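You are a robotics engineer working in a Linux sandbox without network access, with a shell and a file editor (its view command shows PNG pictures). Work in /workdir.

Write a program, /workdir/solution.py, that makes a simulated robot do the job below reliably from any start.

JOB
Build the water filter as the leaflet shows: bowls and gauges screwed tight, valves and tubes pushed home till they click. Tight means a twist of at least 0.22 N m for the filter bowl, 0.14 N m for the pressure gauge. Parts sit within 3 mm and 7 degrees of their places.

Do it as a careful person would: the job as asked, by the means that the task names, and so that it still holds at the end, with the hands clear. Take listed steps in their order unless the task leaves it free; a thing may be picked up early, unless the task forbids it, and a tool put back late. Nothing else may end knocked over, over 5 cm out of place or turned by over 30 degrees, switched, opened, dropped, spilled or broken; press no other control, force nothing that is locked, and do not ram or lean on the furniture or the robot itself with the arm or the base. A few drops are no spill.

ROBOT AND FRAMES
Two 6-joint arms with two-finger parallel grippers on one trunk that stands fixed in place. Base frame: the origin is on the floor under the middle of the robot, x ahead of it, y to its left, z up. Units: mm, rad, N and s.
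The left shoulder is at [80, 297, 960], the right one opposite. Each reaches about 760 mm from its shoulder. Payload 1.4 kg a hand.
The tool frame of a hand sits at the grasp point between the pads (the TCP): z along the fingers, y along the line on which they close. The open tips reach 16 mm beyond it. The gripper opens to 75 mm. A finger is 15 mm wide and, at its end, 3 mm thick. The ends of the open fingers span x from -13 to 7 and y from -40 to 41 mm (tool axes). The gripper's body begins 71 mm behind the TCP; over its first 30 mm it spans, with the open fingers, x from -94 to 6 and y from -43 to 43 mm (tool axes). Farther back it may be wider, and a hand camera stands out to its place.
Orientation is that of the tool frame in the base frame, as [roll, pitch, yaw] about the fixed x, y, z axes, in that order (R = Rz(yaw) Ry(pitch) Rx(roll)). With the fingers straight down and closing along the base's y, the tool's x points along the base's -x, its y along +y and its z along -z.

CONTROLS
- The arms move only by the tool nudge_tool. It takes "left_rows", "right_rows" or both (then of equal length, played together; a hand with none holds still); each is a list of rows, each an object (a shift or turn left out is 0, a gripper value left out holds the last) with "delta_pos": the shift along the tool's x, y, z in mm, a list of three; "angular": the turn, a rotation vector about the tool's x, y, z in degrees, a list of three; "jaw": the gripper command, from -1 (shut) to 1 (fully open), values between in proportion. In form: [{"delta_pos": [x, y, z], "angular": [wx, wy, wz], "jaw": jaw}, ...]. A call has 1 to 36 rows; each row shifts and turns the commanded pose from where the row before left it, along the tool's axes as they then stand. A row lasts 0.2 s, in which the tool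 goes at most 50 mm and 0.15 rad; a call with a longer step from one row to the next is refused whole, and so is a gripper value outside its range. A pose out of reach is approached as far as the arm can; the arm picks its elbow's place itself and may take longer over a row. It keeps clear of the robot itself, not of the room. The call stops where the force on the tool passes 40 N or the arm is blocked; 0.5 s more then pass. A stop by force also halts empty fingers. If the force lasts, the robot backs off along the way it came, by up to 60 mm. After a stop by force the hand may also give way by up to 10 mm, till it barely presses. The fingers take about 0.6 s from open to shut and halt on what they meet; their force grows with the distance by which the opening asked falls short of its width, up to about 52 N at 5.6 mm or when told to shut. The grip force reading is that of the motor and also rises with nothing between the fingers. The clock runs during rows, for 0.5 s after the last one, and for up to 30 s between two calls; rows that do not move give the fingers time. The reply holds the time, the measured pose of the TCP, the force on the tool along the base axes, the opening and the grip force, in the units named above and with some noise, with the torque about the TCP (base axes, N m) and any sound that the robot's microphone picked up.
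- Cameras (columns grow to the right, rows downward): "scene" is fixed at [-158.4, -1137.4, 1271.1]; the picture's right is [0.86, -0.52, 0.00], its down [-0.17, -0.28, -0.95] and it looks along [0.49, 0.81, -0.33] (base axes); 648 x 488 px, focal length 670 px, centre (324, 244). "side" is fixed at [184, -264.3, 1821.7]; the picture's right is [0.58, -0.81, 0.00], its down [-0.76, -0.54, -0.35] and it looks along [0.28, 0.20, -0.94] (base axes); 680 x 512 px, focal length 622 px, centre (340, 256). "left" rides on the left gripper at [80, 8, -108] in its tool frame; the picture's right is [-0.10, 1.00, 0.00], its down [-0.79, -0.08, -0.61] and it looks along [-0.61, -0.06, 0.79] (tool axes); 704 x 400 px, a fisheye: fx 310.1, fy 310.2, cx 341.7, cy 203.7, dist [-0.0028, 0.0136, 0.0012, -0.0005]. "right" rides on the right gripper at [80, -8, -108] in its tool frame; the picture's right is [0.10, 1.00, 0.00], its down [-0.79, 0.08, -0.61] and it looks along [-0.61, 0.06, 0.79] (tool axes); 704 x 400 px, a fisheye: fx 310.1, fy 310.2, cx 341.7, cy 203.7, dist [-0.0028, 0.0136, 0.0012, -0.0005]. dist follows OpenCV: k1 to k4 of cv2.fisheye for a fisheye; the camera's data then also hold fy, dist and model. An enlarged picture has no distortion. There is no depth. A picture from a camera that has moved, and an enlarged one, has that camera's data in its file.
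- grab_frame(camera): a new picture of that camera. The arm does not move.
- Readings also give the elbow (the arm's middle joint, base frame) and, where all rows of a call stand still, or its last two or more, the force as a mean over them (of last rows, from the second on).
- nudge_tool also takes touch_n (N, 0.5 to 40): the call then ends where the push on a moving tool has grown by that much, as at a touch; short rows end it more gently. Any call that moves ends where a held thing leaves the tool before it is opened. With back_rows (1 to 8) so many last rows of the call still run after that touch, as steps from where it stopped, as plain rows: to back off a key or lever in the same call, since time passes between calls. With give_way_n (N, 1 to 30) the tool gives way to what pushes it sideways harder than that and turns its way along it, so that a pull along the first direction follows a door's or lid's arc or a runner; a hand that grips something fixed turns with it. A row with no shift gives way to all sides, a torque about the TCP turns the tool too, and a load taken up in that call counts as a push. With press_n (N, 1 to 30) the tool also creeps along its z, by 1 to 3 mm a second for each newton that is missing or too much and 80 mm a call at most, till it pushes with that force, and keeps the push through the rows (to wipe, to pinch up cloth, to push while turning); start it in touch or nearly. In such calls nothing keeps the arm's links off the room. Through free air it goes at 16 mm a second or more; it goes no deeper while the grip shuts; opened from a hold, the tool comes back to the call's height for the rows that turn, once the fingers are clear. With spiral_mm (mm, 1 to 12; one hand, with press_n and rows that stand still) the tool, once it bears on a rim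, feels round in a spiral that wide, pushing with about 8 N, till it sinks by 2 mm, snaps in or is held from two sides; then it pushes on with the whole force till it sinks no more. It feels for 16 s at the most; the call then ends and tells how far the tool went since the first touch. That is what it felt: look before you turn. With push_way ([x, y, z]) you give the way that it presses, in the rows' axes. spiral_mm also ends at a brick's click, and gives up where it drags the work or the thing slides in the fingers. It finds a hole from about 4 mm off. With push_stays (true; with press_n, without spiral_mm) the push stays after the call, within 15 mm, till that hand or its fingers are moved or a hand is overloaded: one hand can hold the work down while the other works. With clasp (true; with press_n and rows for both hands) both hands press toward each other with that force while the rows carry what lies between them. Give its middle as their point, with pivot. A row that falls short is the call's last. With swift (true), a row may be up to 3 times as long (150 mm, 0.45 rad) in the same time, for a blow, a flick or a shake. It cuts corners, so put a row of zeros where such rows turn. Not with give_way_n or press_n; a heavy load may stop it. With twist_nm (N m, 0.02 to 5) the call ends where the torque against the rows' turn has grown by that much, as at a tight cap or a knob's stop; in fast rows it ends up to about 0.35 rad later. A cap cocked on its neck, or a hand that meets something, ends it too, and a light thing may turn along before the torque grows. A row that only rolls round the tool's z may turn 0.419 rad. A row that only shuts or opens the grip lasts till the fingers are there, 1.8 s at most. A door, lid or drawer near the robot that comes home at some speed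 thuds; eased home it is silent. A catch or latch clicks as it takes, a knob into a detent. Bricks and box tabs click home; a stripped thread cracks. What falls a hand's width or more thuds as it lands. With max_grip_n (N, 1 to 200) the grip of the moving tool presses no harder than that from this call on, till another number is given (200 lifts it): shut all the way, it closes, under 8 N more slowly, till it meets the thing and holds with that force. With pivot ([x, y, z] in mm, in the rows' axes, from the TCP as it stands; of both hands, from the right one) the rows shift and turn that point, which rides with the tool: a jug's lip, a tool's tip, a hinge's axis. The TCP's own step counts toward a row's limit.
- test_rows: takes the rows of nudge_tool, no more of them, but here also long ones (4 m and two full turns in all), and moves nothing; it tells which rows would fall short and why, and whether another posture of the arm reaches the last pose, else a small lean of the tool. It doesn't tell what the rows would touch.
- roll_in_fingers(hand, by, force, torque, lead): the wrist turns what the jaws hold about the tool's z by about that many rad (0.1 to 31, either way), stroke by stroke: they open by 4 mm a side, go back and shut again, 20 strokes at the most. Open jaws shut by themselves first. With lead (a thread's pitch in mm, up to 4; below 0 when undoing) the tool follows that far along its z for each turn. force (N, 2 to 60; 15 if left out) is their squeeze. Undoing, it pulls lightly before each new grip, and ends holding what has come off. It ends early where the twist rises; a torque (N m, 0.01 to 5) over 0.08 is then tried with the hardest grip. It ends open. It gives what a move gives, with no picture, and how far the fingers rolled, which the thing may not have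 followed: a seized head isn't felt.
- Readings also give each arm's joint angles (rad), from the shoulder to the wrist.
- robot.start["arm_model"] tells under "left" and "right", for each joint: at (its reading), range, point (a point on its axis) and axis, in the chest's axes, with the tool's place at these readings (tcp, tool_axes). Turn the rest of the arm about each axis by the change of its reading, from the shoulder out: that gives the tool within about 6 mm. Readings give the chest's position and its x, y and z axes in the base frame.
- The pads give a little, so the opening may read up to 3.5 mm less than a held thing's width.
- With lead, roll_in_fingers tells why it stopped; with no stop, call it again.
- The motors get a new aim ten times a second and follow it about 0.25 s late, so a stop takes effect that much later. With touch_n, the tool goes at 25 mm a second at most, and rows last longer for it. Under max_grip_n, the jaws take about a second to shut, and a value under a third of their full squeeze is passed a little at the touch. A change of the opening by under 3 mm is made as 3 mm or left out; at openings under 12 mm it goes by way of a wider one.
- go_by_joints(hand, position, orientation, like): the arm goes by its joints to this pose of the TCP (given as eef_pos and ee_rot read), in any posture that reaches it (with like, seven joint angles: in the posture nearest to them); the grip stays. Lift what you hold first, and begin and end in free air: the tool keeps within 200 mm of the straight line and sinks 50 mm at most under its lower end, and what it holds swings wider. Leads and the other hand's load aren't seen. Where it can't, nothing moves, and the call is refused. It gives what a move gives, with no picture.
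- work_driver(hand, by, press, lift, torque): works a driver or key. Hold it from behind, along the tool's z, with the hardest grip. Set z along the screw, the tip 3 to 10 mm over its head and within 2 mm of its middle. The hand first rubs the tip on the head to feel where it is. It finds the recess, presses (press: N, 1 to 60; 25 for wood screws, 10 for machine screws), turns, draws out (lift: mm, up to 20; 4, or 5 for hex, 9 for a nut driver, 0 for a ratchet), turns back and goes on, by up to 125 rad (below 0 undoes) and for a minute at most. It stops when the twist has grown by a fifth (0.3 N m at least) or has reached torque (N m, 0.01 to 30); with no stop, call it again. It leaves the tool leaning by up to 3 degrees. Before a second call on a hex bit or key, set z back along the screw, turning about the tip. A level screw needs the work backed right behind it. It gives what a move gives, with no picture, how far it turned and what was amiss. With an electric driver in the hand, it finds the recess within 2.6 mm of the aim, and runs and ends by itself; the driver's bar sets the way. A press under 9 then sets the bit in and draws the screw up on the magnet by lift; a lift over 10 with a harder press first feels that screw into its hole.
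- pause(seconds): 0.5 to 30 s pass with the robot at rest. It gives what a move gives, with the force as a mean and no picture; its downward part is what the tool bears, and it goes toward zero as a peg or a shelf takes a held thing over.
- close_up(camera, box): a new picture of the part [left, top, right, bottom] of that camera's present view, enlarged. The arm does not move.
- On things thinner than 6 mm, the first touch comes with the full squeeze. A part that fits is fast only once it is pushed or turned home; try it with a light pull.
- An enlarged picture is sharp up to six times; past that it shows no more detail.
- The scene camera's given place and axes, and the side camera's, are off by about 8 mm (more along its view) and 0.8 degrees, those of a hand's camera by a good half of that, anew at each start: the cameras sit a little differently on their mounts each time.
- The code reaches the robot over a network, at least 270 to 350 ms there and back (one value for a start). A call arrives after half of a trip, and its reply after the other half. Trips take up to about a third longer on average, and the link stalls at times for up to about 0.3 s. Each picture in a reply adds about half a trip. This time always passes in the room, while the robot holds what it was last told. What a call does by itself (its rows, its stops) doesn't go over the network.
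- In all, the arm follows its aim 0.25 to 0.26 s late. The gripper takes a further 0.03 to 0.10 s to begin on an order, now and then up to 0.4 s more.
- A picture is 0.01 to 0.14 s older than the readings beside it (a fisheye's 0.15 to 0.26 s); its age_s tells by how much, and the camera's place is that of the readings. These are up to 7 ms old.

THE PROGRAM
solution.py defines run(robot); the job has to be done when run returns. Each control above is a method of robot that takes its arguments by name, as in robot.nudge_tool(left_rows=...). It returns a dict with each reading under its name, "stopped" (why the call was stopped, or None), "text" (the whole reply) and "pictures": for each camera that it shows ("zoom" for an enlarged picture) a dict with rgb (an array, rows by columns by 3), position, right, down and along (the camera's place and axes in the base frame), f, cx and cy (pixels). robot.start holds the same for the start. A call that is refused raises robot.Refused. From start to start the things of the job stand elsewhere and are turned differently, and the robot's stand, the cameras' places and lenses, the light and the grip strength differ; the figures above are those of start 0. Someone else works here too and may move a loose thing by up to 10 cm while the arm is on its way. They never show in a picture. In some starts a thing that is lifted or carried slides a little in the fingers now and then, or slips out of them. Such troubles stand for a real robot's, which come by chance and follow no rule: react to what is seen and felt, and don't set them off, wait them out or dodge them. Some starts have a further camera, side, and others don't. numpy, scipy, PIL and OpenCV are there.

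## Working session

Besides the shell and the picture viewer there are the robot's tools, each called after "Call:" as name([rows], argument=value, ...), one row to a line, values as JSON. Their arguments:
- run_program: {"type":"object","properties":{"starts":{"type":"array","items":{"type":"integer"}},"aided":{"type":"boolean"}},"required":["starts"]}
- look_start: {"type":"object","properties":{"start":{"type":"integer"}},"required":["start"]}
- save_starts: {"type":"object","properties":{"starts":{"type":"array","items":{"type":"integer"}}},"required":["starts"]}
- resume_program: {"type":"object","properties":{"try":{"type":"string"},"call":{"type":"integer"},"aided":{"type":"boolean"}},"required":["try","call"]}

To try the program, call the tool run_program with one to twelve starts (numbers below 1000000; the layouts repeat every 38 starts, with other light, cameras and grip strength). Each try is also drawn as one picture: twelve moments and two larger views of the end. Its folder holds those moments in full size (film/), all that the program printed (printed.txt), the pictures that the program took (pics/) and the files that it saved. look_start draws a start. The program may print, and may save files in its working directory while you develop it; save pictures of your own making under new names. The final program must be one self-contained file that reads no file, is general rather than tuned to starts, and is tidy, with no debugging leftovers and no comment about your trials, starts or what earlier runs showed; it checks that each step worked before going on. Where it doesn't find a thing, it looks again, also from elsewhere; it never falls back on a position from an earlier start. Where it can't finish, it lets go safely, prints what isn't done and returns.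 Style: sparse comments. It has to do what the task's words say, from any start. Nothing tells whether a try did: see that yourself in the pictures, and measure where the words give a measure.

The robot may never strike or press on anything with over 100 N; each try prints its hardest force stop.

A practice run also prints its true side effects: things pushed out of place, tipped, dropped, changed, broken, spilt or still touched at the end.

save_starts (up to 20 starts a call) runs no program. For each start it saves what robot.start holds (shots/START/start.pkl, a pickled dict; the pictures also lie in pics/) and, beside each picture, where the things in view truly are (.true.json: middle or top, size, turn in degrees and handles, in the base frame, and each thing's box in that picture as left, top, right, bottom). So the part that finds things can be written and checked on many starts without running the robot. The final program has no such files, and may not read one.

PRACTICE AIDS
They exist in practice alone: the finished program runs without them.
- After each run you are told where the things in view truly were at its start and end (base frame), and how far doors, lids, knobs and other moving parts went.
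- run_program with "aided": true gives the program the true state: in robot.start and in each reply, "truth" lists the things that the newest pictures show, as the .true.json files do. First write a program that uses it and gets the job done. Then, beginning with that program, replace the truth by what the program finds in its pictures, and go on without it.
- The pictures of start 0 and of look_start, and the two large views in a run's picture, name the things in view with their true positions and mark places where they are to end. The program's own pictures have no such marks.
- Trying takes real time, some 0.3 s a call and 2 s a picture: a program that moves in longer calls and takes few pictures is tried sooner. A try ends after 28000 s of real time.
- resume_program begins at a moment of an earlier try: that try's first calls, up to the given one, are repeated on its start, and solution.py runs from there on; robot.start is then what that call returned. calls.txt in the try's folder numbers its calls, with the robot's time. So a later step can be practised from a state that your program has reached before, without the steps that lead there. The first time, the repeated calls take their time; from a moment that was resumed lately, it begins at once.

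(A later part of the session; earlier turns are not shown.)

```bash
cd /workdir/dev; cat p0_base.py p1_vision.py
```

```text
"""Builds the water filter: gaskets, cartridges, bowls, gauges, valves, tubes. Units are mm, rad and N."""
import contextlib
import copy
import functools
import itertools

import cv2
import numpy as np
from scipy.spatial import ConvexHull
from scipy.spatial.transform import Rotation

DEG = np.pi / 180
X, Y, Z = np.eye(3)
BENCH_X, BENCH_Y = (-255, 295), (-550, 550)


class Trouble(Exception):
    """A step did not work out; the caller looks again and retries."""


# ---------------------------------------------------------------- poses

def unit(v):
    v = np.asarray(v, float)
    return v / np.maximum(np.linalg.norm(v, axis=-1, keepdims=True), 1e-12)


def norm(v):
    return np.linalg.norm(v, axis=-1)


def wrap(a):
    return (a + np.pi) % (2 * np.pi) - np.pi


def shift(x=0.0, y=0.0, z=0.0):
    p = np.stack(np.broadcast_arrays(x, y, z), -1)
    T = np.tile(np.eye(4), p.shape[:-1] + (1, 1))
    T[..., :3, 3] = p
    return T


def turn(axis, a):
    a = np.asarray(a, float)
    i, j = (axis + 1) % 3, (axis + 2) % 3
    T = np.tile(np.eye(4), a.shape + (1, 1))
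    T[..., i, i] = T[..., j, j] = np.cos(a)
    T[..., j, i], T[..., i, j] = np.sin(a), -np.sin(a)
    return T


def rx(a):
    return turn(0, a)


def ry(a):
    return turn(1, a)


def rz(a):
    return turn(2, a)


def inv(T):
    return np.linalg.inv(T)


def apply(T, p):
    return np.asarray(p, float) @ np.swapaxes(T[..., :3, :3], -1, -2) + (T[:3, 3] if T.ndim == 2 else T[..., None, :3, 3])


def motion(d, pivot=(0, 0, 0)):
    """The pose change of a shift d[:3] and a rotation vector d[3:] about the pivot."""
    T = np.tile(np.eye(4), d.shape[:-1] + (1, 1))
    T[..., :3, :3] = Rotation.from_rotvec(d[..., 3:]).as_matrix()
    T[..., :3, 3] = d[..., :3] + pivot - T[..., :3, :3] @ pivot
    return T


def between(A, B):
    """Shift and rotation vector, in outer axes, that take pose A to pose B."""
    turned = Rotation.from_matrix(B[..., :3, :3] @ np.swapaxes(A[..., :3, :3], -1, -2))
    return np.concatenate([B[..., :3, 3] - A[..., :3, 3], turned.as_rotvec()], -1)


def moved(T, d):
    return motion(np.asarray(d, float), T[:3, 3]) @ T


def spread(mm, deg, axes=None):
    """Covariance of a pose change, from standard deviations along the given axes."""
    S = np.diag(np.r_[np.broadcast_to(mm, 3), np.broadcast_to(deg, 3) * DEG] ** 2.0)
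    if axes is None:
        return S
    B = np.kron(np.eye(2), axes[:3, :3])
    return B @ S @ B.T


def grid(*axes):
    return [a.ravel() for a in np.meshgrid(*axes, indexing='ij')]


# ---------------------------------------------------------------- shapes

# log(red / green), log(blue / green), log(brightness)
PAINT = {k: np.array(v) for k, v in dict(
    white=(0, 0, 5.25), steel=(0, 0.02, 4.6), grey=(-0.01, 0.04, 4.9), dark=(0, 0, 3.5), bench=(0.2, -0.23, 4.55),
    wood=(0.16, -0.27, 4.9), blue=(-0.25, 0.45, 4.15), azure=(-0.42, 0.6, 4.35), red=(1.05, -0.15, 4.1),
    rubber=(0.82, -0.17, 4.4), green=(-0.66, -0.48, 3.9), copper=(0.53, -0.57, 4.25), brass=(0.2, -0.61, 4.6),
    glass=(-0.04, 0.08, 4.35), case=(0.04, -0.04, 4.3), paper=(0.03, -0.04, 4.8), any=(0.08, -0.09, 4.6)).items()}
WEIGHT = np.array([1, 1, 0.25], np.float32)


class Rod:
    """A cylinder or ring along z."""

    def __init__(self, r, z0, z1, paint, at=(0, 0), bore=0.0, seen=True):
        self.r, self.z0, self.z1, self.bore, self.seen = r, z0, z1, bore, seen
        self.at, self.paint = np.array([*at, 0.0]), PAINT[paint]
        self.middle, self.radius = self.at + Z * (z0 + z1) / 2, np.hypot(r, (z1 - z0) / 2)

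    def hit(self, eye, rays):
        o = eye - self.at
        a = rays[:, 0] ** 2 + rays[:, 1] ** 2 + 1e-12
        mid = -(rays[:, :2] @ o[:2]) / a
        miss = o[:2] @ o[:2] - a * mid ** 2
        half = np.sqrt(np.maximum(self.r ** 2 - miss, 0) / a)
        ends = (np.array([[self.z0], [self.z1]]) - o[2]) / (rays[:, 2] + 1e-12)
        near, far = np.maximum(mid - half, ends.min(0)), np.minimum(mid + half, ends.max(0))
        if self.bore:
            half = np.sqrt(np.maximum(self.bore ** 2 - miss, 0) / a)
            near = np.where(abs(near - mid) < half, mid + half, near)
        return np.where((near < far) & (near > 0), near, np.inf)

    def outline(self, eye, step):
        """Points on edges that may show, with their tangents and outward directions."""
        parts = []
        for r, side in ((self.r, 1), (self.bore, -1)):
            if r:
                a = np.linspace(0, 2 * np.pi, int(np.clip(6.3 * r / step, 16, 72)), endpoint=False)
                out = np.c_[np.cos(a), np.sin(a), 0 * a]
                parts += [np.c_[self.at + r * out + z * Z, np.cross(Z, out), side * out] for z in (self.z0, self.z1)]
        o, length = eye - self.at, self.z1 - self.z0
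        if norm(o[:2]) > self.r and length > 3:
            n = int(np.clip(length / step, 4, 30))
            z = self.z0 + (np.arange(n)[:, None] + 0.5) / n * length
            for side in (1, -1):
                a = np.arctan2(o[1], o[0]) + side * np.arccos(self.r / norm(o[:2]))
                out = np.array([np.cos(a), np.sin(a), 0])
                parts.append(np.c_[self.at + self.r * out + z * Z, np.tile(np.r_[Z, out], (n, 1))])
        return np.vstack(parts)

    def gap(self, p):
        a = np.hypot(p[..., 0] - self.at[0], p[..., 1] - self.at[1]) - self.r
        b = np.maximum(self.z0 - p[..., 2], p[..., 2] - self.z1)
        return np.hypot(np.maximum(a, 0), np.maximum(b, 0)) + np.minimum(np.maximum(a, b), 0)


class Block:
    """A convex solid given by its corners."""

    def __init__(self, corners, paint, seen=True):
        c = self.corners = np.array(corners, float)
        hull = ConvexHull(c)
        self.planes = np.unique(hull.equations.round(5), axis=0)
        self.paint, self.seen, self.edges = PAINT[paint], seen, []
        self.middle = c.mean(0)
        self.radius = norm(c - self.middle).max()
        for i, others in enumerate(hull.neighbors):
            for k, j in enumerate(others):
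                m, n = hull.equations[[i, j], :3]
                if i < j and m @ n < 0.9999:
                    self.edges.append((*c[np.delete(hull.simplices[i], k)], m, n))

    def hit(self, eye, rays):
        rate = rays @ self.planes[:, :3].T + 1e-12
        t = -(self.planes @ np.r_[eye, 1]) / rate
        near, far = np.where(rate < 0, t, -np.inf).max(1), np.where(rate > 0, t, np.inf).min(1)
        return np.where((near < far) & (near > 0), near, np.inf)

    def outline(self, eye, step):
        parts = [np.zeros((0, 9))]
        for a, b, m, n in self.edges:
            if ((eye - a) @ m) * ((eye - a) @ n) < 0:
                k = int(np.clip(norm(b - a) / step, 2, 40))
                u = (np.arange(k)[:, None] + 0.5) / k
                parts.append(np.c_[a + u * (b - a), np.tile(np.r_[unit(b - a), m + n], (k, 1))])
        return np.vstack(parts)

    def gap(self, p):
        return (p @ self.planes[:, :3].T + self.planes[:, 3]).max(-1)


def box(x, y, z, paint, seen=True):
    return Block(list(itertools.product(x, y, z)), paint, seen)


class Body:
    """Solids that share one pose; the hull is what must not be touched."""

    def __init__(self, solids, T=None, hull=None):
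        self.solids, self.T, self.hull = solids, T, hull or solids
        self.middle = np.mean([s.middle for s in self.hull], 0)
        self.radius = max(norm(s.middle - self.middle) + s.radius for s in self.hull)

    def at(self, T):
        return Body(self.solids, T, self.hull)

    @property
    def centre(self):
        return apply(self.T, self.middle)

    def gap(self, points):
        p = apply(inv(self.T), points)
        return np.min([s.gap(p) for s in self.hull], 0)


def cast(eye, rays, bodies, ground='bench'):
    """Distance and paint of what each ray meets first, and whether it passes through glass."""
    depth = np.where(rays[:, 2] < 0, (-5 - eye[2]) / np.minimum(rays[:, 2], -1e-6), 1e6)
    end = eye + rays * depth[:, None]
    inside = (end[:, :1] > BENCH_X[0]) & (end[:, :1] < BENCH_X[1]) & (abs(end[:, 1:2]) < BENCH_Y[1])
    paint, glass, depth = np.where(inside, PAINT[ground], PAINT['any']), np.full(len(rays), np.inf), depth + 30
    for body in bodies:
        v = body.centre - eye
        some = np.flatnonzero(v @ v - (rays @ v) ** 2 < body.radius ** 2)
        if len(some):
            o, d = apply(inv(body.T), eye), rays[some] @ body.T[:3, :3]
            for solid in body.solids:
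                t = solid.hit(o, d)
                if solid.paint is PAINT['glass']:
                    glass[some] = np.minimum(glass[some], t)
                else:
                    nearer = t < depth[some]
                    depth[some[nearer]], paint[some[nearer]] = t[nearer], solid.paint
    return depth, paint, glass < depth


# ---------------------------------------------------------------- seeing

def tint(rgb):
    v = np.log(rgb + np.float32(8))
    return np.stack([v[..., 0] - v[..., 1], v[..., 2] - v[..., 1], (v[..., 0] + v[..., 1] + v[..., 2]) / 3], -1)


def sample(image, uv):
    uv = np.ascontiguousarray(uv, np.float32)
    return cv2.remap(image, uv, None, cv2.INTER_LINEAR, borderMode=cv2.BORDER_REPLICATE)


def likeness(inner, outer, paint, behind):
    """How well (0 to 1) the tints on both sides of an edge fit the expected ones."""
    want, got = ((paint - behind) * WEIGHT).astype(np.float32), (inner - outer) * WEIGHT
    along = np.einsum('...i,...i->...', got, want)
    size = np.sqrt(np.einsum('...i,...i->...', got, got)) + 1e-6
    full = norm(want)
    off = (inner[..., 0] - paint[..., 0]) ** 2 + (inner[..., 1] - paint[..., 1]) ** 2
    slack = (0.14 + 0.3 * norm(paint[..., :2])) ** 2
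    return np.clip(along / (full * size), 0, 1) * np.minimum(size / (0.7 * full), 1) * np.exp(-off / (2 * slack))


class Fit:
    """A pose change about a pivot, the share and number of edge points that agree, and its information."""

    def __init__(self, step=np.zeros(6), share=0.0, count=0, info=np.zeros((6, 6)), pull=np.zeros(6)):
        self.step, self.share, self.count, self.info, self.pull = step, share, count, info, pull


class View:
    """An undistorted picture and the pose of its camera."""

    def __init__(self, picture, T, balance=1.0, ground='bench'):
        self.ground = ground
        self.f, self.centre, self.T = picture['f'], np.array([picture['cx'], picture['cy']]), T
        self.rgb, self.balance = cv2.GaussianBlur(picture['rgb'].astype(np.float32), (0, 0), 0.8), 1.0
        self.size = np.array(self.rgb.shape[1::-1])
        self.recolour(balance)

    def recolour(self, gains):
        self.rgb, self.balance = self.rgb * np.float32(gains), self.balance * gains
        self.tint = tint(self.rgb)

    def pixel(self, points):
        p = apply(inv(self.T), points)
        return self.centre + self.f * p[..., :2] / np.maximum(p[..., 2:], 1.0)

    def shows(self, uv, border=4):
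        return np.all((uv > border) & (uv < self.size - 1 - border), -1)

    def rays(self, uv):
        d = (np.asarray(uv, float) - self.centre) / self.f
        return unit(np.concatenate([d, np.ones_like(d[..., :1])], -1) @ self.T[:3, :3].T)

    def on_level(self, uv, z):
        d = self.rays(uv)
        return self.T[:3, 3] + d * (z - self.T[2, 3]) / np.minimum(d[..., 2:], -1e-3)

    def edges(self, bodies, others, spacing=6):
        """The bodies' visible edges: points, outward directions, their paint and the paint behind."""
        eye, rows = self.T[:3, 3], [np.zeros((0, 12))]
        for body in bodies:
            o, R = apply(inv(body.T), eye), body.T[:3, :3]
            for solid in body.solids:
                if solid.seen:
                    e = solid.outline(o, spacing * norm(o - solid.middle) / self.f)
                    rows.append(np.c_[apply(body.T, e[:, :3]), e[:, 3:6] @ R.T, e[:, 6:] @ R.T,
                                      np.tile(solid.paint, (len(e), 1))])
        rows = np.vstack(rows)
        points, tangent, out, paint = np.split(rows[self.shows(self.pixel(rows[:, :3]))], 4, 1)
        far = norm(points - eye)
        side = unit(np.cross(points - eye, tangent))
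        side *= np.sign(np.sum(side * out, 1))[:, None]
        beside = points + side * np.maximum(0.5, 1.5 * far / self.f)[:, None]
        rays = unit(np.vstack([beside, points - 0.002 * side]) - eye)
        depth, behind, veiled = cast(eye, rays, [*bodies, *others], self.ground)
        depth, behind, veiled = depth.reshape(2, -1), behind[:len(points)], veiled.reshape(2, -1, 1)
        keep = (depth[0] > far - 4) & (depth[1] > far - 3) & (norm((paint - behind) * WEIGHT) > 0.2)
        behind, paint = (p + v * 0.6 * (PAINT['glass'] - p) for p, v in zip((behind, paint), veiled))
        return points[keep], side[keep], paint[keep], behind[keep]

    def flow(self, points, pivot):
        """Pixel motion of points for small pose changes about the pivot."""
        R = self.T[:3, :3]
        p = (points - self.T[:3, 3]) @ R
        A = (R.T[:2] - p[:, :2, None] / p[:, 2, None, None] * R.T[2]) * (self.f / p[:, 2, None, None])
        return np.concatenate([A, np.cross((points - pivot)[:, None], A)], 2)

    def match(self, uv, normal, paint, behind, width):
        inner, outer = sample(self.tint, uv - width * normal), sample(self.tint, uv + width * normal)
        return likeness(inner, outer, paint, behind) * self.shows(uv, 1)

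    def search(self, bodies, others, pivot, prior):
        """A coarse pose change, found by sampling the prior and narrowing down."""
        points, side, paint, behind = self.edges(bodies, others)
        if len(points) < 10:
            return np.zeros(6)
        rng = np.random.default_rng(0)
        some = rng.permutation(len(points))[:160]
        points, side, paint, behind = points[some], side[some], paint[some], behind[some]
        uv, J = self.pixel(points), self.flow(points, pivot)
        normal = unit(self.pixel(points + 0.1 * side) - uv)
        root = np.linalg.cholesky(prior + 1e-12 * np.eye(6))
        reach = np.sqrt(np.mean(np.sum((J @ root) ** 2, 2)))
        best, scale, count = np.zeros((1, 6)), 1.2, 2500
        while True:
            tries = np.vstack([best, best[rng.integers(len(best), size=count)]
                               + scale * rng.standard_normal((count, 6)) @ root.T])
            at = uv + (tries @ J.reshape(-1, 6).T).reshape(len(tries), -1, 2)
            score = self.match(at, normal, paint, behind, np.clip(0.4 * reach * scale, 2.5, 10)).mean(1)
            score -= 0.002 * np.sum(np.linalg.solve(root, tries.T) ** 2, 0)
            best, scale, count = tries[np.argsort(-score)[:12]], scale * 0.55, 600
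            if reach * scale < 1.5:
                return best[0]

    def offsets(self, points, side, paint, behind, reach):
        """How far (pixels, outward) the picture's edges lie from the expected ones, and how alike they are."""
        uv = self.pixel(points)
        normal = unit(self.pixel(points + 0.1 * side) - uv)
        s = np.arange(-reach - 4, reach + 4.1)
        line, along = uv[:, None] + s[:, None] * normal[:, None], normal[:, None, ::-1] * [1, -1]
        rgb = sum(sample(self.rgb, line + k * along) for k in (-1, 0, 1)) / 3
        t = tint(rgb)
        like = likeness(t[:, 1:-7], t[:, 7:-1], paint[:, None], behind[:, None])
        slope = rgb[:, 2:] - rgb[:, :-2]
        sharp = norm((t[:, 5:-3] - t[:, 3:-5]) * WEIGHT)
        k = np.argmax(like ** 2 * np.sqrt(sharp) * np.exp(-0.5 * (s[4:-4] / reach) ** 2), 1)
        i = np.arange(len(k))
        near = k[:, None] + np.arange(7)
        rise = np.einsum('nkc,nc->nk', slope[i[:, None], near], rgb[i, k + 7] - rgb[i, k + 1])
        rise = np.maximum(rise - 0.35 * rise.max(1, keepdims=True), 0) + 1e-9
        return np.sum(rise * s[near + 1], 1) / rise.sum(1), like[i, k], normal

    def agreement(self, body, others):
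        """How many of the body's edge points should show, and how many do."""
        edges = self.edges([body], others, 3)
        if len(edges[0]) == 0:
            return 0, 0.0
        off, like, _ = self.offsets(*edges, 4)
        return len(off), np.sum(np.minimum(2 * like, 1) * np.exp(-off ** 2 / 6))

    def fit(self, bodies, others, pivot, prior):
        """The common pose change that lays the bodies' edges onto the picture's."""
        d = self.search(bodies, others, pivot, prior)
        stiff = inv(prior + 1e-12 * np.eye(6))
        for reach in (9, 6, 4, 3):
            change = motion(d, pivot)
            points, side, paint, behind = self.edges([b.at(change @ b.T) for b in bodies], others)
            if len(points) < 10:
                return Fit()
            off, like, normal = self.offsets(points, side, paint, behind, reach)
            J = np.einsum('ni,nij->nj', normal, self.flow(points, pivot + d[:3]))
            step, swell = np.zeros(6), 0.0
            for soft in np.maximum(reach * np.array([0.6, 0.4, 0.25, 0.2]), 0.7):
                w = (like > 0.25) * like / (1 + ((off - J @ step - swell) / soft) ** 2) ** 2 / 2.0
                # all edges may also seem a little swollen or shrunk
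                share = w / (w.sum() + 1 / 0.3 ** 2)
                A = w[:, None] * J - np.outer(share, w @ J)
                step = np.linalg.solve(A.T @ J + stiff, A.T @ off - stiff @ d)
                swell = share @ (off - J @ step)
            d = d + step
        good = (abs(off - J @ step - swell) < 1.3 + self.f / 1500) & (like > 0.35)
        return Fit(d, good.mean(), int(good.sum()), A.T @ J, (A.T @ J + stiff) @ d)
```

```bash
cd /workdir/dev; cat p2_kin.py p3_things.py
```

```text
# ---------------------------------------------------------------- arm geometry

UPPER, FORE, BEND, WRIST, SHOULDER = 264.0, 252.3, 0.2403, 74.0, 20.0
TOOL = np.array([44.0, 0, 166.4])
LOW = np.array([-1.75, -1.5, 0.4, -1.536, -1.53, -2.059])
HIGH = np.array([1.75, 2.0, 3.0, 1.536, 1.53, 2.059])
AXES = np.array([Z, Y, Y, Y, -X, -Z])
MASSES = [(1, 1.47, (0, 0, 130)), (2, 0.98, (0, 0, 125)), (3, 0.47, (-40, 0, 60)), (4, 0.37, (0, 0, 35)), (5, 0.7, (0, 0, 80))]


def chain(base, q):
    """The six joint frames and the tool frame."""
    q = np.moveaxis(np.asarray(q, float), -1, 0)
    links = [rz(q[0]), shift(SHOULDER) @ ry(q[1]), shift(z=UPPER) @ ry(q[2] - BEND), shift(z=FORE) @ ry(q[3] + BEND),
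             shift(z=WRIST) @ rx(-q[4]), rz(-q[5]), shift(*TOOL)]
    return list(itertools.accumulate(links, np.matmul, initial=base))[1:]


def solve(base, T):
    """Joint angles for tool poses; out of reach, those of the stretched arm."""
    T = inv(base) @ T
    w = T[..., :3, 3] - T[..., :3, :3] @ TOOL
    q0 = np.arctan2(w[..., 1], w[..., 0])
    R = rz(-q0) @ T
    pitch = np.arctan2(R[..., 0, 2], R[..., 2, 2]) % (2 * np.pi)
    r, z = norm(w[..., :2]) - SHOULDER - WRIST * np.sin(pitch), w[..., 2] - WRIST * np.cos(pitch)
    elbow = np.arccos(np.clip((r * r + z * z - UPPER ** 2 - FORE ** 2) / (2 * UPPER * FORE), -1, 1))
    q1 = np.arctan2(r, z) - np.arctan2(FORE * np.sin(elbow), UPPER + FORE * np.cos(elbow))
    return np.stack([q0, q1, elbow + BEND, pitch - q1 - elbow - BEND, np.arcsin(np.clip(R[..., 1, 2], -1, 1)),
                     np.arctan2(-R[..., 1, 0], R[..., 1, 1])], -1)


def slack(q):
    """How far the joints are from their limits."""
    return np.minimum(q - LOW, HIGH - q).min(-1)


def weight_torques(frames):
    return np.array([sum(9.81e-3 * m * np.cross(apply(frames[k], c) - F[:3, 3], -Z) @ F[:3, :3] @ AXES[j]
                         for k, m, c in MASSES if k >= j) for j, F in enumerate(frames[:6])])


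def aim(heading, tilt, spin=0.0):
    """A tool orientation: fingers down, then tilted toward the heading with the camera underneath."""
    return rz(heading) @ ry(np.pi - tilt) @ rz(spin)


def camera_mount(side):
    along = unit([-80, -8 * side, 104])
    right = unit(np.array([-0.0985 * side, 1, 0]) - along * (along @ [-0.0985 * side, 1, 0]))
    T = shift(80, 8 * side, -108)
    T[:3, :3] = np.c_[right, np.cross(along, right), along]
    return T


# ---------------------------------------------------------------- the things, in the manifold's frame (z = 0 on the bench)

DECK, NECK_TOP, NOZZLE_TOP, STUB_TOP, STUD_TOP = 29.0, 48.3, 63.5, 48.7, 39.8
NECKS = [(8.5, 80), (8.5, 0), (8.5, -80)]
STUDS = [(29.2, 148), (29.2, -148)]
STUBS = [(-32.7, 148), (-32.7, -148)]

MANIFOLD = Body([box((-55, 55), (-175, 175), (3, DECK), 'white', False), box((-57.3, 57.3), (-179.5, 179.5), (0, 3), 'steel')]
                + [box((-12, 12), (y, y * 203 / 175), (0, 6), 'steel', False) for y in (175, -175)]
                + [Rod(20.7, DECK, NECK_TOP, 'white', p) for p in NECKS]
                + [Rod(5.6, NECK_TOP, 62.3, 'blue', p) for p in NECKS]
                + [Rod(6.08, DECK, STUB_TOP, 'copper', p) for p in STUBS]
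                + [Rod(4.86, DECK, 37.8, 'brass', p) for p in STUDS], np.eye(4))
LEAFLET = Body([Block([(x, y, z) for y in (-210, 210) for x, z in ((0, 0), (150, 261), (152, 260), (3, 0))], 'white')], None,
               [Block([(x, y, z) for y in (-214, 214) for x, z in ((-4, 0), (148, 265), (205, 265), (205, 0))], 'white')])
WALL = Body([], np.eye(4), [box((BENCH_X[1], 400), (-900, 900), (0, 900), 'any')])
RACK = Body([box((-21, 21), (-124, 124), (0, 4), 'wood', False)]
            + [box((7 * s, 14.5 * s), (-124, 124), (4, 12), 'wood', False) for s in (1, -1)])
STUMP = Body([Rod(17, 0, 20, 'wood', seen=False)])
HOLDER = Body([box((-50, 50), (-17, 17), (0, 20), 'wood', False)])


HEADINGS = np.arange(24) * 15 * DEG


class Kind(Body):
    """A sort of part, standing on its z = 0 end.

    rests: poses in which it can be found; probes: (x, y, z, toward the eye, sideways, weight, paint) to spot it by;
    grips: (height, width, tilts in degrees, how far the grasp point stays short of the axis).
    """

    def __init__(self, name, solids, hull, rests, probes, grips, force=60.0, round=True):
        super().__init__(solids, None, hull)
        self.name, self.rests, self.probes, self.force, self.round = name, rests, probes, force, round
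        self.height = max(s.z1 for s in self.hull if isinstance(s, Rod))
        grips = np.array([(h, w, t * DEG, b) for h, w, tilts, b in grips for t in tilts])
        self.levels, self.widths, self.tilts, short = grips.T
        self.grasps = shift(z=self.levels[:, None]) @ aim(HEADINGS, self.tilts[:, None]) @ shift(z=-short[:, None])


def lying(radius, height, roll=0.0):
    return shift(z=radius) @ ry(90 * DEG) @ rz(roll * DEG) @ shift(z=-height / 2)


def disc(r, z, paint, weight=1.0):
    return [(r * np.cos(a), r * np.sin(a), z, 0, 0, weight, paint) for a in np.arange(6) * 60 * DEG]


def flank(r, heights, paint):
    return [(0, 0, z, *probe, paint) for z in heights for probe in ((r, 0, 1), (0, r + 7, -0.4), (0, -r - 7, -0.4))]


def cartridge(name, paint):
    solids = [Rod(17.5, 0, 5.5, 'grey'), Rod(17.5, 5.5, 80, paint), Rod(17.5, 80, 85, 'grey'), Rod(8.75, 84, 85.1, paint)]
    return Kind(name, solids, [Rod(17.5, 0, 85, paint)], [shift(), lying(17.5, 85)],
                flank(17.5, (15, 30, 45, 60, 72), paint) + disc(13, 85, 'grey'),
                [(68, 35, range(-60, 91, 10), 2), (55, 35, range(-90, 91, 15), 2)])


def valve(name, paint):
    solids = [Rod(13, 0, 18, paint), Rod(13, 18, 30, 'brass'), Rod(13, 30, 48, paint),
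              box((-20.2, -17), (-3.4, 3.4), (10.2, 35.8), paint)]
    return Kind(name, solids, [Rod(13, 0, 48, paint), box((-22, -12), (-5, 5), (9, 37), paint)],
                [shift(), lying(13, 48, 120), lying(13, 48, -120)], flank(13, (5, 13, 35, 43), paint) + flank(13, [24], 'brass'),
                [(37, 26, range(-60, 71, 10), 4), (42, 26, range(-70, 71, 10), 8), (7, 26, range(120, 241, 20), 8)], round=False)


def tube(name, paint):
    return Kind(name, [Rod(6.25, 0, 75, paint)], None, [shift(z=4), lying(6.25, 75)], flank(6.25, (28, 40, 52, 64, 72), paint),
                [(62, 12.5, range(-60, 91, 10), 3), (62, 12.5, range(-70, 91, 20), 11)])


GASKET = Kind('gasket', [Rod(28, 0, 6, 'rubber', bore=21.9)], None, [shift(z=12), shift()], disc(25, 6, 'rubber') + disc(11, 6, 'rubber', -0.7),
              [(3, 56, range(0, 51, 5), 9)], force=3.0)
CARTRIDGES = [cartridge('sediment cartridge', 'paper'), cartridge('carbon cartridge', 'dark'),
              cartridge('polishing cartridge', 'green')]
BOWL = Kind('bowl', [Rod(28, 0, 15.7, 'blue', bore=22.2), Rod(24, 15.7, 103.5, 'glass', seen=False), Rod(25.9, 103.5, 107.8, 'blue'),
                     Rod(16.9, 107.8, 127, 'blue')],
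            [Rod(28, 0, 15.7, 'blue'), Rod(26, 15.7, 108.5, 'blue'), Rod(17, 108.5, 127, 'blue')], [shift(), lying(27, 127)],
            flank(28, (4, 12), 'blue') + flank(17, (114, 123), 'blue') + flank(22, (40, 60, 80), 'glass'),
            [(120.5, 34, range(-70, 71, 10), 8), (88, 52, range(-100, 101, 10), 3), (66, 52, range(-120, 121, 15), 8)])
GAUGE = Kind('gauge', [Rod(11, 0, 14, 'brass', seen=False), Rod(20, 14, 33.9, 'case', seen=False), Rod(17.72, 33.9, 34, 'white'),
                       Rod(1.74, 34, 34.5, 'dark')], [Rod(11, 0, 14, 'brass'), Rod(20, 14, 34, 'case')], [shift()],
             disc(9, 34, 'white') + disc(27, 34, 'white', -0.7), [(25, 40, range(-50, 66, 5), 4)])
VALVES = [valve('inlet valve', 'red'), valve('outlet valve', 'azure')]
TUBES = [tube('inlet tube', 'red'), tube('outlet tube', 'azure')]


class Part(Body):
    """One loose part; T is None while its place is not known."""

    def __init__(self, kind):
        super().__init__(kind.solids, None, kind.hull)
        self.kind, self.doubt, self.fitted, self.sure = kind, 0.0, False, kind.round


# ---------------------------------------------------------------- the hand

# z, back edge x, inner and outer y beyond the half opening
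FINGER = np.array([(16, -5.8, 0, 2.6), (-10.5, -25.8, 0, 7.2), (-55, -72, 4.7, 25.5)])
FRONT = 6.5


@functools.lru_cache(8)
def hand_body(gap):
    def section(z, back, inner, outer):
        return [(FRONT, inner, z), (FRONT, outer, z), (back, inner, z), (back, inner + 2, z)]
    fingers = [Block((np.array(section(*a) + section(*b)) + Y * gap / 2) * [1, s, 1], 'dark')
               for s in (1, -1) for a, b in zip(FINGER, FINGER[1:])]
    return Body(fingers + [box((-94, 6), (-55, 55), (-100, -56), 'dark', False)])


@functools.lru_cache(32)
def hand_balls(gap, side):
    """Balls (x, y, z, radius) in the tool frame that cover the hand and its camera."""
    balls = []
    for z in (16, 10, 3, -4, -10.5, -22, -33, -44, -55):
        back, inner, outer = (np.interp(-z, -FINGER[:, 0], FINGER[:, k]) for k in (1, 2, 3))
        for u in np.linspace(0, 1, min(int((FRONT - back) / 8) + 2, 5)):
            for y in (inner, outer + u * (inner + 2 - outer))[:1 if u == 1 else 2]:
                balls += [(FRONT + u * (back - FRONT), s * (gap / 2 + y), z, 0) for s in (1, -1)]
    balls += [(x, y, -74, 18) for x in (-79, -56, -32, -9) for y in (-39, -13, 13, 39)]
    balls += [(-44, 0, z, 42) for z in (-105, -135, -165)] + [(-85, 0, -166, 36)]
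    return np.array(balls + [(80, 8 * side, -108, 21), (88, 8 * side, -119, 21), (45, 0, -108, 14), (15, 0, -105, 18)])


@functools.cache
def part_balls(kind):
    """Points on a part's hull."""
    rings = [(s.r * np.cos(a), s.r * np.sin(a), z, 0) for s in kind.hull if isinstance(s, Rod)
             for z in np.linspace(s.z0, s.z1, int((s.z1 - s.z0) / 25) + 2) for a in np.arange(8) * 45 * DEG]
    return np.array(rings + [(*c, 0) for s in kind.hull if isinstance(s, Block) for c in s.corners])


def clearance(centres, radii, bodies, floor=0.0, far=25.0):
    """For each row of ball centres, the least distance to the bodies and the floor (at most far)."""
    points, size = centres.reshape(-1, 3), np.broadcast_to(radii, centres.shape[:-1]).ravel()
    gap = np.minimum(points[:, 2] - floor - size, far)
    square, largest = np.einsum('ij,ij->i', points, points), size.max(initial=0)
    for body in bodies:
        c = body.centre
        near = np.flatnonzero(square - 2 * points @ c + c @ c < (body.radius + far + largest) ** 2)
        if len(near):
            gap[near] = np.minimum(gap[near], body.gap(points[near]) - size[near])
    return gap.reshape(centres.shape[:-1]).min(-1)
```

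```bash
cd /workdir/dev; cat p4_arm.py p6_plan.py
```

```text
# ---------------------------------------------------------------- one arm

BASE, OFFSET, SAG, LASH, PLAY, MOUNT = (slice(6 * k, 6 * k + 6) for k in range(6))
PLAY_SD = np.array([0.09, 0.07, 0.07, 0.12, 0.12, 0.12]) * DEG
FRICTION = np.array([0, 0.12, 0.12, 0.55, 0.42, 0.52]) * DEG
OPEN = 75.0


def read_pose(reply, name):
    T = shift(*reply[name + '_eef_pos'])
    T[:3, :3] = Rotation.from_euler('xyz', reply[name + '_ee_rot']).as_matrix()
    return T


def picture_pose(picture):
    T = shift(*picture['position'])
    T[:3, :3] = Rotation.from_matrix(np.array([picture[k] for k in ('right', 'down', 'along')]).T).as_matrix()
    return T


class Arm:
    """Moves one arm and keeps learning, from its camera, where it truly is.

    The state x holds the error of the base, joint offsets, sag, backlash, passing play and the camera's mount.
    """

    def __init__(self, robot, name):
        self.robot, self.name, self.side = robot, name, 1 if name == 'left' else -1
        self.nominal, self.mount = shift(60, 300 * self.side, 960), camera_mount(self.side)
        self.lens, self.balance, self.load = robot.start['pictures'][name], 1.0, None
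        self.x = np.zeros(36)
        self.x[SAG], self.x[LASH] = np.array([0, 0, 0, 0.35, 0.7, 0]) * DEG, np.array([-0.1, -0.04, 0, 0, -0.04, -0.04]) * DEG
        self.P = np.diag(np.r_[50, 110, 10, np.r_[0.4, 0.4, 4, 1.5, 1.5, 1.5, 3, 3, 3, 0.02, 0.08, 0.08, 0.4, 0.6, 0.6, [0.07] * 6] * DEG,
                               PLAY_SD, 5, 5, 5, [0.6 * DEG] * 3] ** 2)
        self.q, self.lean = solve(self.nominal, read_pose(robot.start, name)), np.zeros(6)
        self.command = self.q
        self.note(robot.start)

    def note(self, reply):
        self.reply, self.gap = reply, reply[self.name + '_finger_gap']
        self.feel(read_pose(reply, self.name))

    def feel(self, T):
        q = solve(self.nominal, T)
        keep = np.ones(36)
        keep[PLAY] = np.exp(-np.minimum(abs(q - self.q), 0.15) / 0.4 - norm(q - self.q) / 0.8)
        self.x, self.P = self.x * keep, self.P * np.outer(keep, keep)
        self.P[PLAY, PLAY] += np.diag((1 - keep[PLAY] ** 2) * PLAY_SD ** 2)
        self.lean = np.clip(self.lean + (q - self.q) / (0.15 * DEG), -1, 1)
        self.q, self.torques = q, weight_torques(chain(self.nominal, q))

    # ---- where it is

    def base(self, x):
        return motion(x[..., BASE]) @ shift(-540, 0, -740) @ self.nominal

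    def bias(self, x):
        return x[..., OFFSET] + x[..., PLAY] + x[..., SAG] * self.torques + x[..., LASH] * self.lean

    def frames(self, q):
        return chain(self.base(self.x), q + self.bias(self.x))

    def joints(self, T):
        return solve(self.base(self.x), T) - self.bias(self.x)

    @property
    def T(self):
        return self.frames(self.q)[-1]

    def eye(self, x):
        return self.mount @ motion(x[..., MOUNT])

    def camera(self, x):
        return chain(self.base(x), self.q + self.bias(x))[-1] @ self.eye(x)

    def seeming(self, camera, believed, pivot, x):
        """How the scene seems moved about the pivot if the state is x, and the derivative of that."""
        d = between(shift(*pivot), believed @ inv(camera(x + 1e-5 * np.eye(37, 36, -1))) @ shift(*pivot))
        return d[0], (d[1:] - d[0]).T / 1e-5

    def doubt(self, view, pivot):
        H = self.seeming(self.camera, view.T, pivot, self.x)[1]
        return H @ self.P @ H.T

    def learn(self, view, pivot, fit, noise, camera=None):
        """Takes in a fit. Returns the share of its pose change that is put down to the noise."""
        camera, x = camera or self.camera, self.x
        for _ in range(3):
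            d, H = self.seeming(camera, view.T, pivot, x)
            K = inv(np.eye(6) + fit.info @ (H @ self.P @ H.T + noise))
            gain = K @ (fit.pull - fit.info @ (d + H @ (self.x - x)))
            x = self.x + self.P @ H.T @ gain
        P = self.P - self.P @ H.T @ K @ fit.info @ H @ self.P
        self.x, self.P, view.T = x, (P + P.T) / 2, camera(x)
        return noise @ gain

    def look(self, points):
        """An enlarged picture that holds these points."""
        p = apply(inv(self.camera(self.x)), points)
        xy = np.clip(p[:, :2] / np.maximum(p[:, 2:], 1), (-1.3, -1.7), (1.3, 0.6))
        middle = np.clip((xy.min(0) + xy.max(0)) / 2, -0.65, 0.65)
        half = np.clip(abs(xy - middle).max(), 0.2, 1.1)
        ends = middle + np.array([[-half, 0], [half, 0]])
        uv = ends * (self.lens['f'] * np.arctan(norm(ends)) / norm(ends))[:, None] + [self.lens['cx'], self.lens['cy']]
        height, width = self.lens['rgb'].shape[:2]
        row = int(np.clip(uv[:, 1].mean(), 16, height - 16))
        box = [int(max(uv[0, 0], 0)), row - 15, int(min(uv[1, 0], width)), row + 15]
        for _ in range(3):
            # a picture is older than its readings, so the arm must have been at rest
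            before, picture = self.T, self.robot.close_up(camera=self.name, box=box)['pictures']['zoom']
            self.feel(picture_pose(picture) @ inv(self.mount))
            if norm(between(before, self.T) * [1, 1, 1, 150, 150, 150]) < 0.9:
                break
        return View(picture, self.camera(self.x), self.balance)

    def own(self):
        """What of the arm shows in its pictures."""
        return [hand_body(self.gap).at(self.T)] + ([self.load[0].at(self.T @ self.load[1])] if self.load else [])

    def balls(self, q, gap=None, carried=None):
        """Centres and radii of balls that cover the forearm, the hand and what it carries."""
        F = self.frames(q)
        local = hand_balls(self.gap if gap is None else gap, self.side).copy()
        local[:, 3] += 0.025 * np.maximum(norm(local[:, :3]) - 25, 0)
        if carried:
            points = part_balls(carried[0].kind)
            local = np.vstack([local, np.c_[apply(carried[1], points[:, :3]), points[:, 3]]])
        arm = [apply(F[3], [(0, 0, 0), (0, 0, 40)]), apply(F[2], [(0, 0, z) for z in (60, 130, 190)])]
        return np.concatenate([apply(F[-1], local[:, :3]), *arm], -2), np.r_[local[:, 3], [50] * 5]

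    # ---- moving

    def play(self, path, gap=None, free=True, **options):
        """Sends joint aims as rows. Returns why the call was stopped, if it was."""
        poses = chain(self.nominal, [self.command, *path])[-1]
        steps = between(np.eye(4), inv(poses[:-1]) @ poses[1:])
        jaw = {} if gap is None else {'jaw': float(np.clip(2 * gap / OPEN - 1, -1, 1))}
        rows = [{'delta_pos': d[:3].tolist(), 'angular': (d[3:] / DEG).tolist(), **jaw} for d in steps]
        before = self.q
        for k in range(0, len(rows), 36):
            self.note(self.robot.nudge_tool(**{self.name + '_rows': rows[k:k + 36]}, **options))
            if self.reply['stopped']:
                self.command = self.q
                return self.reply['stopped']
        self.command = path[-1]
        if free:
            # the aim is only known by the lag that friction allows
            held = np.clip(self.command - self.q, -FRICTION, FRICTION)
            self.command = self.q + np.where(abs(self.q - before) > 0.2 * DEG, FRICTION * self.lean, held)

    def paced(self, waypoints, speed):
        """Joint aims along the waypoints, at most speed mm a row, that lead by the friction's lag."""
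        path = np.vstack([np.linspace(a, b, 9)[1:] for a, b in zip([self.q, *waypoints], waypoints)])
        path = np.vstack([self.q, path])
        poses = chain(self.nominal, path)[-1]
        d = between(poses[:-1], poses[1:])
        turned = np.maximum(norm(d[:, 3:]), abs(np.diff(path, axis=0)).max(1))
        s = np.r_[0, np.cumsum(np.maximum(norm(d[:, :3]) / speed, turned / min(0.11, speed / 150)) + 1e-9)]
        ease = min(s[-1], 2.0)
        u = np.arange(int(s[-1] + ease) + 2) / int(s[-1] + ease + 1) * (s[-1] + ease)
        rate = np.minimum(np.minimum(u[1:] + u[:-1], 2 * (s[-1] + ease) - u[1:] - u[:-1]) / (2 * ease), 1)
        at = np.r_[0, np.cumsum(rate)] / rate.sum() * s[-1]
        aims = np.array([np.interp(at, s, joint) for joint in path.T]).T
        behind = aims[np.maximum(np.arange(1, len(aims)) - 3, 0)]
        return aims[1:] + FRICTION * np.tanh((aims[1:] - behind) / (0.1 * DEG))

    def follow(self, waypoints, speed=36.0, **options):
        aims = self.paced(waypoints, speed)
        return self.play([*aims, aims[-1]], **options)

    def line(self, goal, speed=10.0, **options):
        T = self.T
        d = between(T, goal)
        count = int(norm(d[:3]) / 15 + norm(d[3:]) / 0.1) + 1
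        return self.follow([self.joints(moved(T, d * (k + 1) / count)) for k in range(count)], speed, **options)

    def grip(self, force):
        self.play([self.command], 0.0, max_grip_n=force)
        self.play([self.command] * 2)

    def settle(self, goal, tolerance=1.0, point=(0, 0, 0), tries=7):
        """Corrects until that point of the tool is within the tolerance sideways and twice that in height."""
        tip = shift(*point)
        for _ in range(tries):
            d = between(self.T @ tip, goal @ tip)
            if norm(d[:3] * [1, 1, 0.5]) < tolerance and norm(d[3:]) < 1.2 * DEG * tolerance:
                return
            if norm(d[:3]) > 5 or norm(d[3:]) > 0.8 * DEG:
                stopped = self.line(goal)
            else:
                # the three big joints make small steps best
                J = between(self.T @ tip, self.frames(self.q + 1e-4 * np.eye(3, 6))[-1] @ tip)[:, :3].T / 1e-4
                step = np.linalg.solve(J.T @ J + 400 * np.eye(3), 0.65 * J.T @ d[:3])
                stopped = self.play([self.command + np.r_[step, 0, 0, 0]] * 2)
            if stopped:
                raise Trouble('the hand met something')


# ---------------------------------------------------------------- choosing grasps

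STANDOFF, SPARE = 48.0, 13.0


class Seat:
    """Where a part is to end; it enters its fitting that much higher, and is brought in lift above the seat."""

    def __init__(self, kind, at, z, entry, lift, twist=0.0):
        self.kind, self.T, self.entry, self.lift, self.twist, self.part = kind, shift(*at, z), entry, lift, twist, None


def seats():
    """The leaflet's steps, in order."""
    return ([Seat(GASKET, p, DECK, 19.3, 45) for p in NECKS]
            + [Seat(k, p, NECK_TOP, 15.2, 30) for k, p in zip(CARTRIDGES, NECKS)]
            + [Seat(BOWL, p, DECK + 6, 13.3, 112, 0.22) for p in NECKS]
            + [Seat(GAUGE, p, DECK, 10.8, 26, 0.14) for p in STUDS]
            + [Seat(k, p, DECK + 4, 15.7, 30) for k, p in zip(VALVES, STUBS)]
            + [Seat(k, p, DECK + 37, 15, 30) for k, p in zip(TUBES, STUBS)])


def penalty(value, bad, good):
    return np.where(value > bad, 3 * np.maximum((good - value) / (good - bad), 0) ** 2, np.inf)


@functools.cache
def possible(kind):
    """Which grasps leave the hand clear of the part itself."""
    free = np.zeros(kind.grasps.shape[:2], bool)
    for k, width in enumerate(kind.widths):
        poses = [(kind.grasps[k], width + 1, 0.2), (kind.grasps[k] @ shift(z=-15), width + SPARE, 2)]
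        free[k] = np.all([clearance(apply(T, hand_balls(gap, 0)[:, :3]), hand_balls(gap, 0)[:, 3], [kind.at(np.eye(4))], -1e3) > least
                          for T, gap, least in poses], 0)
    return free


class Planner:
    """Finds the way of a part to its seat, by up to two rests on the bench."""

    def __init__(self, bench, part):
        self.bench, self.part, self.kind = bench, part, part.kind
        steep = np.minimum(abs(self.kind.tilts), abs(np.pi - self.kind.tilts))
        self.each = (1 + 0.3 * steep ** 2)[:, None]

    def over_bench(self, T):
        balls = hand_balls(self.kind.widths.max() + SPARE, 0)
        low = (T @ self.kind.grasps)[..., 2, :] @ np.c_[balls[:, :3], np.ones(len(balls))].T - balls[:, 3]
        return possible(self.kind) & (low.min(-1) > 1)

    def reach(self, T, allowed, lift=30.0):
        """Cost of each hand, grip and heading for the part at T, by the joints alone."""
        cost, tools = np.full((2, *allowed.shape), np.inf), T @ self.kind.grasps[allowed]
        for side, arm in enumerate(self.bench.arms):
            margin = slack(arm.joints(tools))
            some = margin > 0.1
            for way in (shift(z=lift) @ tools[some], tools[some] @ shift(z=-STANDOFF)):
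                margin[some] = np.minimum(margin[some], slack(arm.joints(way)) + 0.02)
            cost[side][allowed] = penalty(margin, 0.1, 0.45)
        return cost

    def crowding(self, T, cost, ways):
        """Adds the cost of what stands near the hand at T and after these moves (up, back)."""
        bodies = self.bench.bodies(self.part) + [WALL]
        for side, arm in enumerate(self.bench.arms):
            for width in np.unique(self.kind.widths):
                some = np.isfinite(cost[side]) & (self.kind.widths == width)[:, None]
                if some.any():
                    tools = T @ self.kind.grasps[some]
                    room = [clearance(*arm.balls(arm.joints(shift(z=up) @ tools @ shift(z=-back)), width + (SPARE if up == 0 else 0)),
                                      bodies, -4, 12) for up, back in ways]
                    cost[side][some] += penalty(np.min(room, 0), 1.5, 10)
        return cost

    def handling(self, T, lift=30.0):
        ways = [(0, 0), (0, STANDOFF / 2), (0, STANDOFF), (lift / 2, 0), (lift, 0)]
        return self.crowding(T, self.reach(T, self.over_bench(T), lift), ways)

    def turnable(self, T):
        """Cost of holding the part at T, and for how many steps of heading a hand can turn it clockwise from there."""
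        cost = self.crowding(T, self.reach(T, self.over_bench(T), 8.0), [(0, 0)])
        return cost, np.cumprod([np.roll(cost, k, -1) < 3 for k in range(1, 8)], 0).sum(0)

    def finishing(self, seat):
        cost = self.handling(seat.T, seat.lift) + 1.5 * self.each
        if seat.twist:
            steps = self.turnable(seat.T)[1]
            cost += np.where(steps > 1, 9 / np.maximum(steps, 1), np.inf) + 5 * (self.kind.widths > 45)[:, None]
        return cost

    def rests(self, lying):
        """Free places to put the part down: poses, their rough costs, and the cost of using them."""
        kind, radius = self.kind, self.kind.radius if lying else self.kind.widths.max() / 2
        step = 90 if lying else 40
        x, y = grid(np.arange(BENCH_X[0] + radius + 22, 200, step), np.arange(-480, 481, step + 10))
        room = clearance(np.c_[x, y, 0 * x + 3][:, None], radius, self.bench.bodies(self.part), -1e3, 60)
        ways = [rz(a) @ rest for rest in kind.rests if rest[2, 2] < 0.5 for a in HEADINGS[::2]] if lying else [shift()]
        for way in ways:
            allowed = self.over_bench(way) if lying or kind.round else np.repeat(self.over_bench(way).any(1)[:, None], 24, 1)
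            for k in np.flatnonzero(room > 16):
                T = shift(x[k], y[k]) @ way
                cost, price = self.reach(T, allowed), 1 + lying + 20 / room[k] + 8 * (kind in TUBES)
                for j in range(0, 24, 24 if lying or kind.round else 2):
                    yield T @ rz(HEADINGS[j]), np.where(self.over_bench(way) if j == 0 else possible(kind), np.roll(cost, -j, -1), np.inf), price

    def plan(self, seat):
        """The next move: total cost, arm, grip, and the headings and pose for taking and leaving."""
        def least(cost):
            return cost.min(-1, keepdims=True) if self.kind.round else cost

        start, end = self.handling(self.part.T), self.finishing(seat)
        poses, costs, prices, exact = [seat.T], [end], [0.0], {0}
        for wider in (None, False, True):
            for T, cost, price in self.rests(wider) if wider is not None else []:
                if np.isfinite(cost).any():
                    poses.append(T), costs.append(cost.astype(np.float32)), prices.append(price)
            table = np.array([least(c) for c in costs], np.float32)
            for _ in range(80):
                # onward[n][k]: the least cost from resting at place k, with n more moves at most
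                onward = [np.r_[0, [np.inf] * (len(poses) - 1)]]
                leave = [table[0]]
                for _ in range(2):
                    onward.append(np.r_[0, (table[1:] + self.each + leave[-1]).min((1, 2, 3), initial=np.inf) + prices[1:]])
                    leave.append((table + onward[-1][:, None, None, None]).min(0))
                here, way = least(start), []
                for n in (2, 1, 0):
                    total = here + self.each + leave[n]
                    grip = np.unravel_index(np.argmin(total), total.shape)
                    way.append((total[grip], grip, int(np.argmin(table[(slice(None), *grip)] + onward[n]))))
                    here = table[way[-1][2]]
                    if way[-1][2] == 0:
                        break
                rough = {k for *_, k in way} - exact
                if not rough or np.isinf(way[0][0]):
                    break
                for k in rough:
                    costs[k] = self.handling(poses[k])
                    table[k] = least(costs[k])
                exact |= rough
            total, (side, grip, heading), k = way[0]
            if not rough and total < least(end).min() + {None: 4.5, False: 11, True: np.inf}[wider]:
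                take, put = (c[side, grip].argmin() if self.kind.round else heading for c in (start, costs[k]))
                return total, self.bench.arms[side], grip, take, put, None if k == 0 else poses[k]
        raise Trouble('no way to take it there')
```

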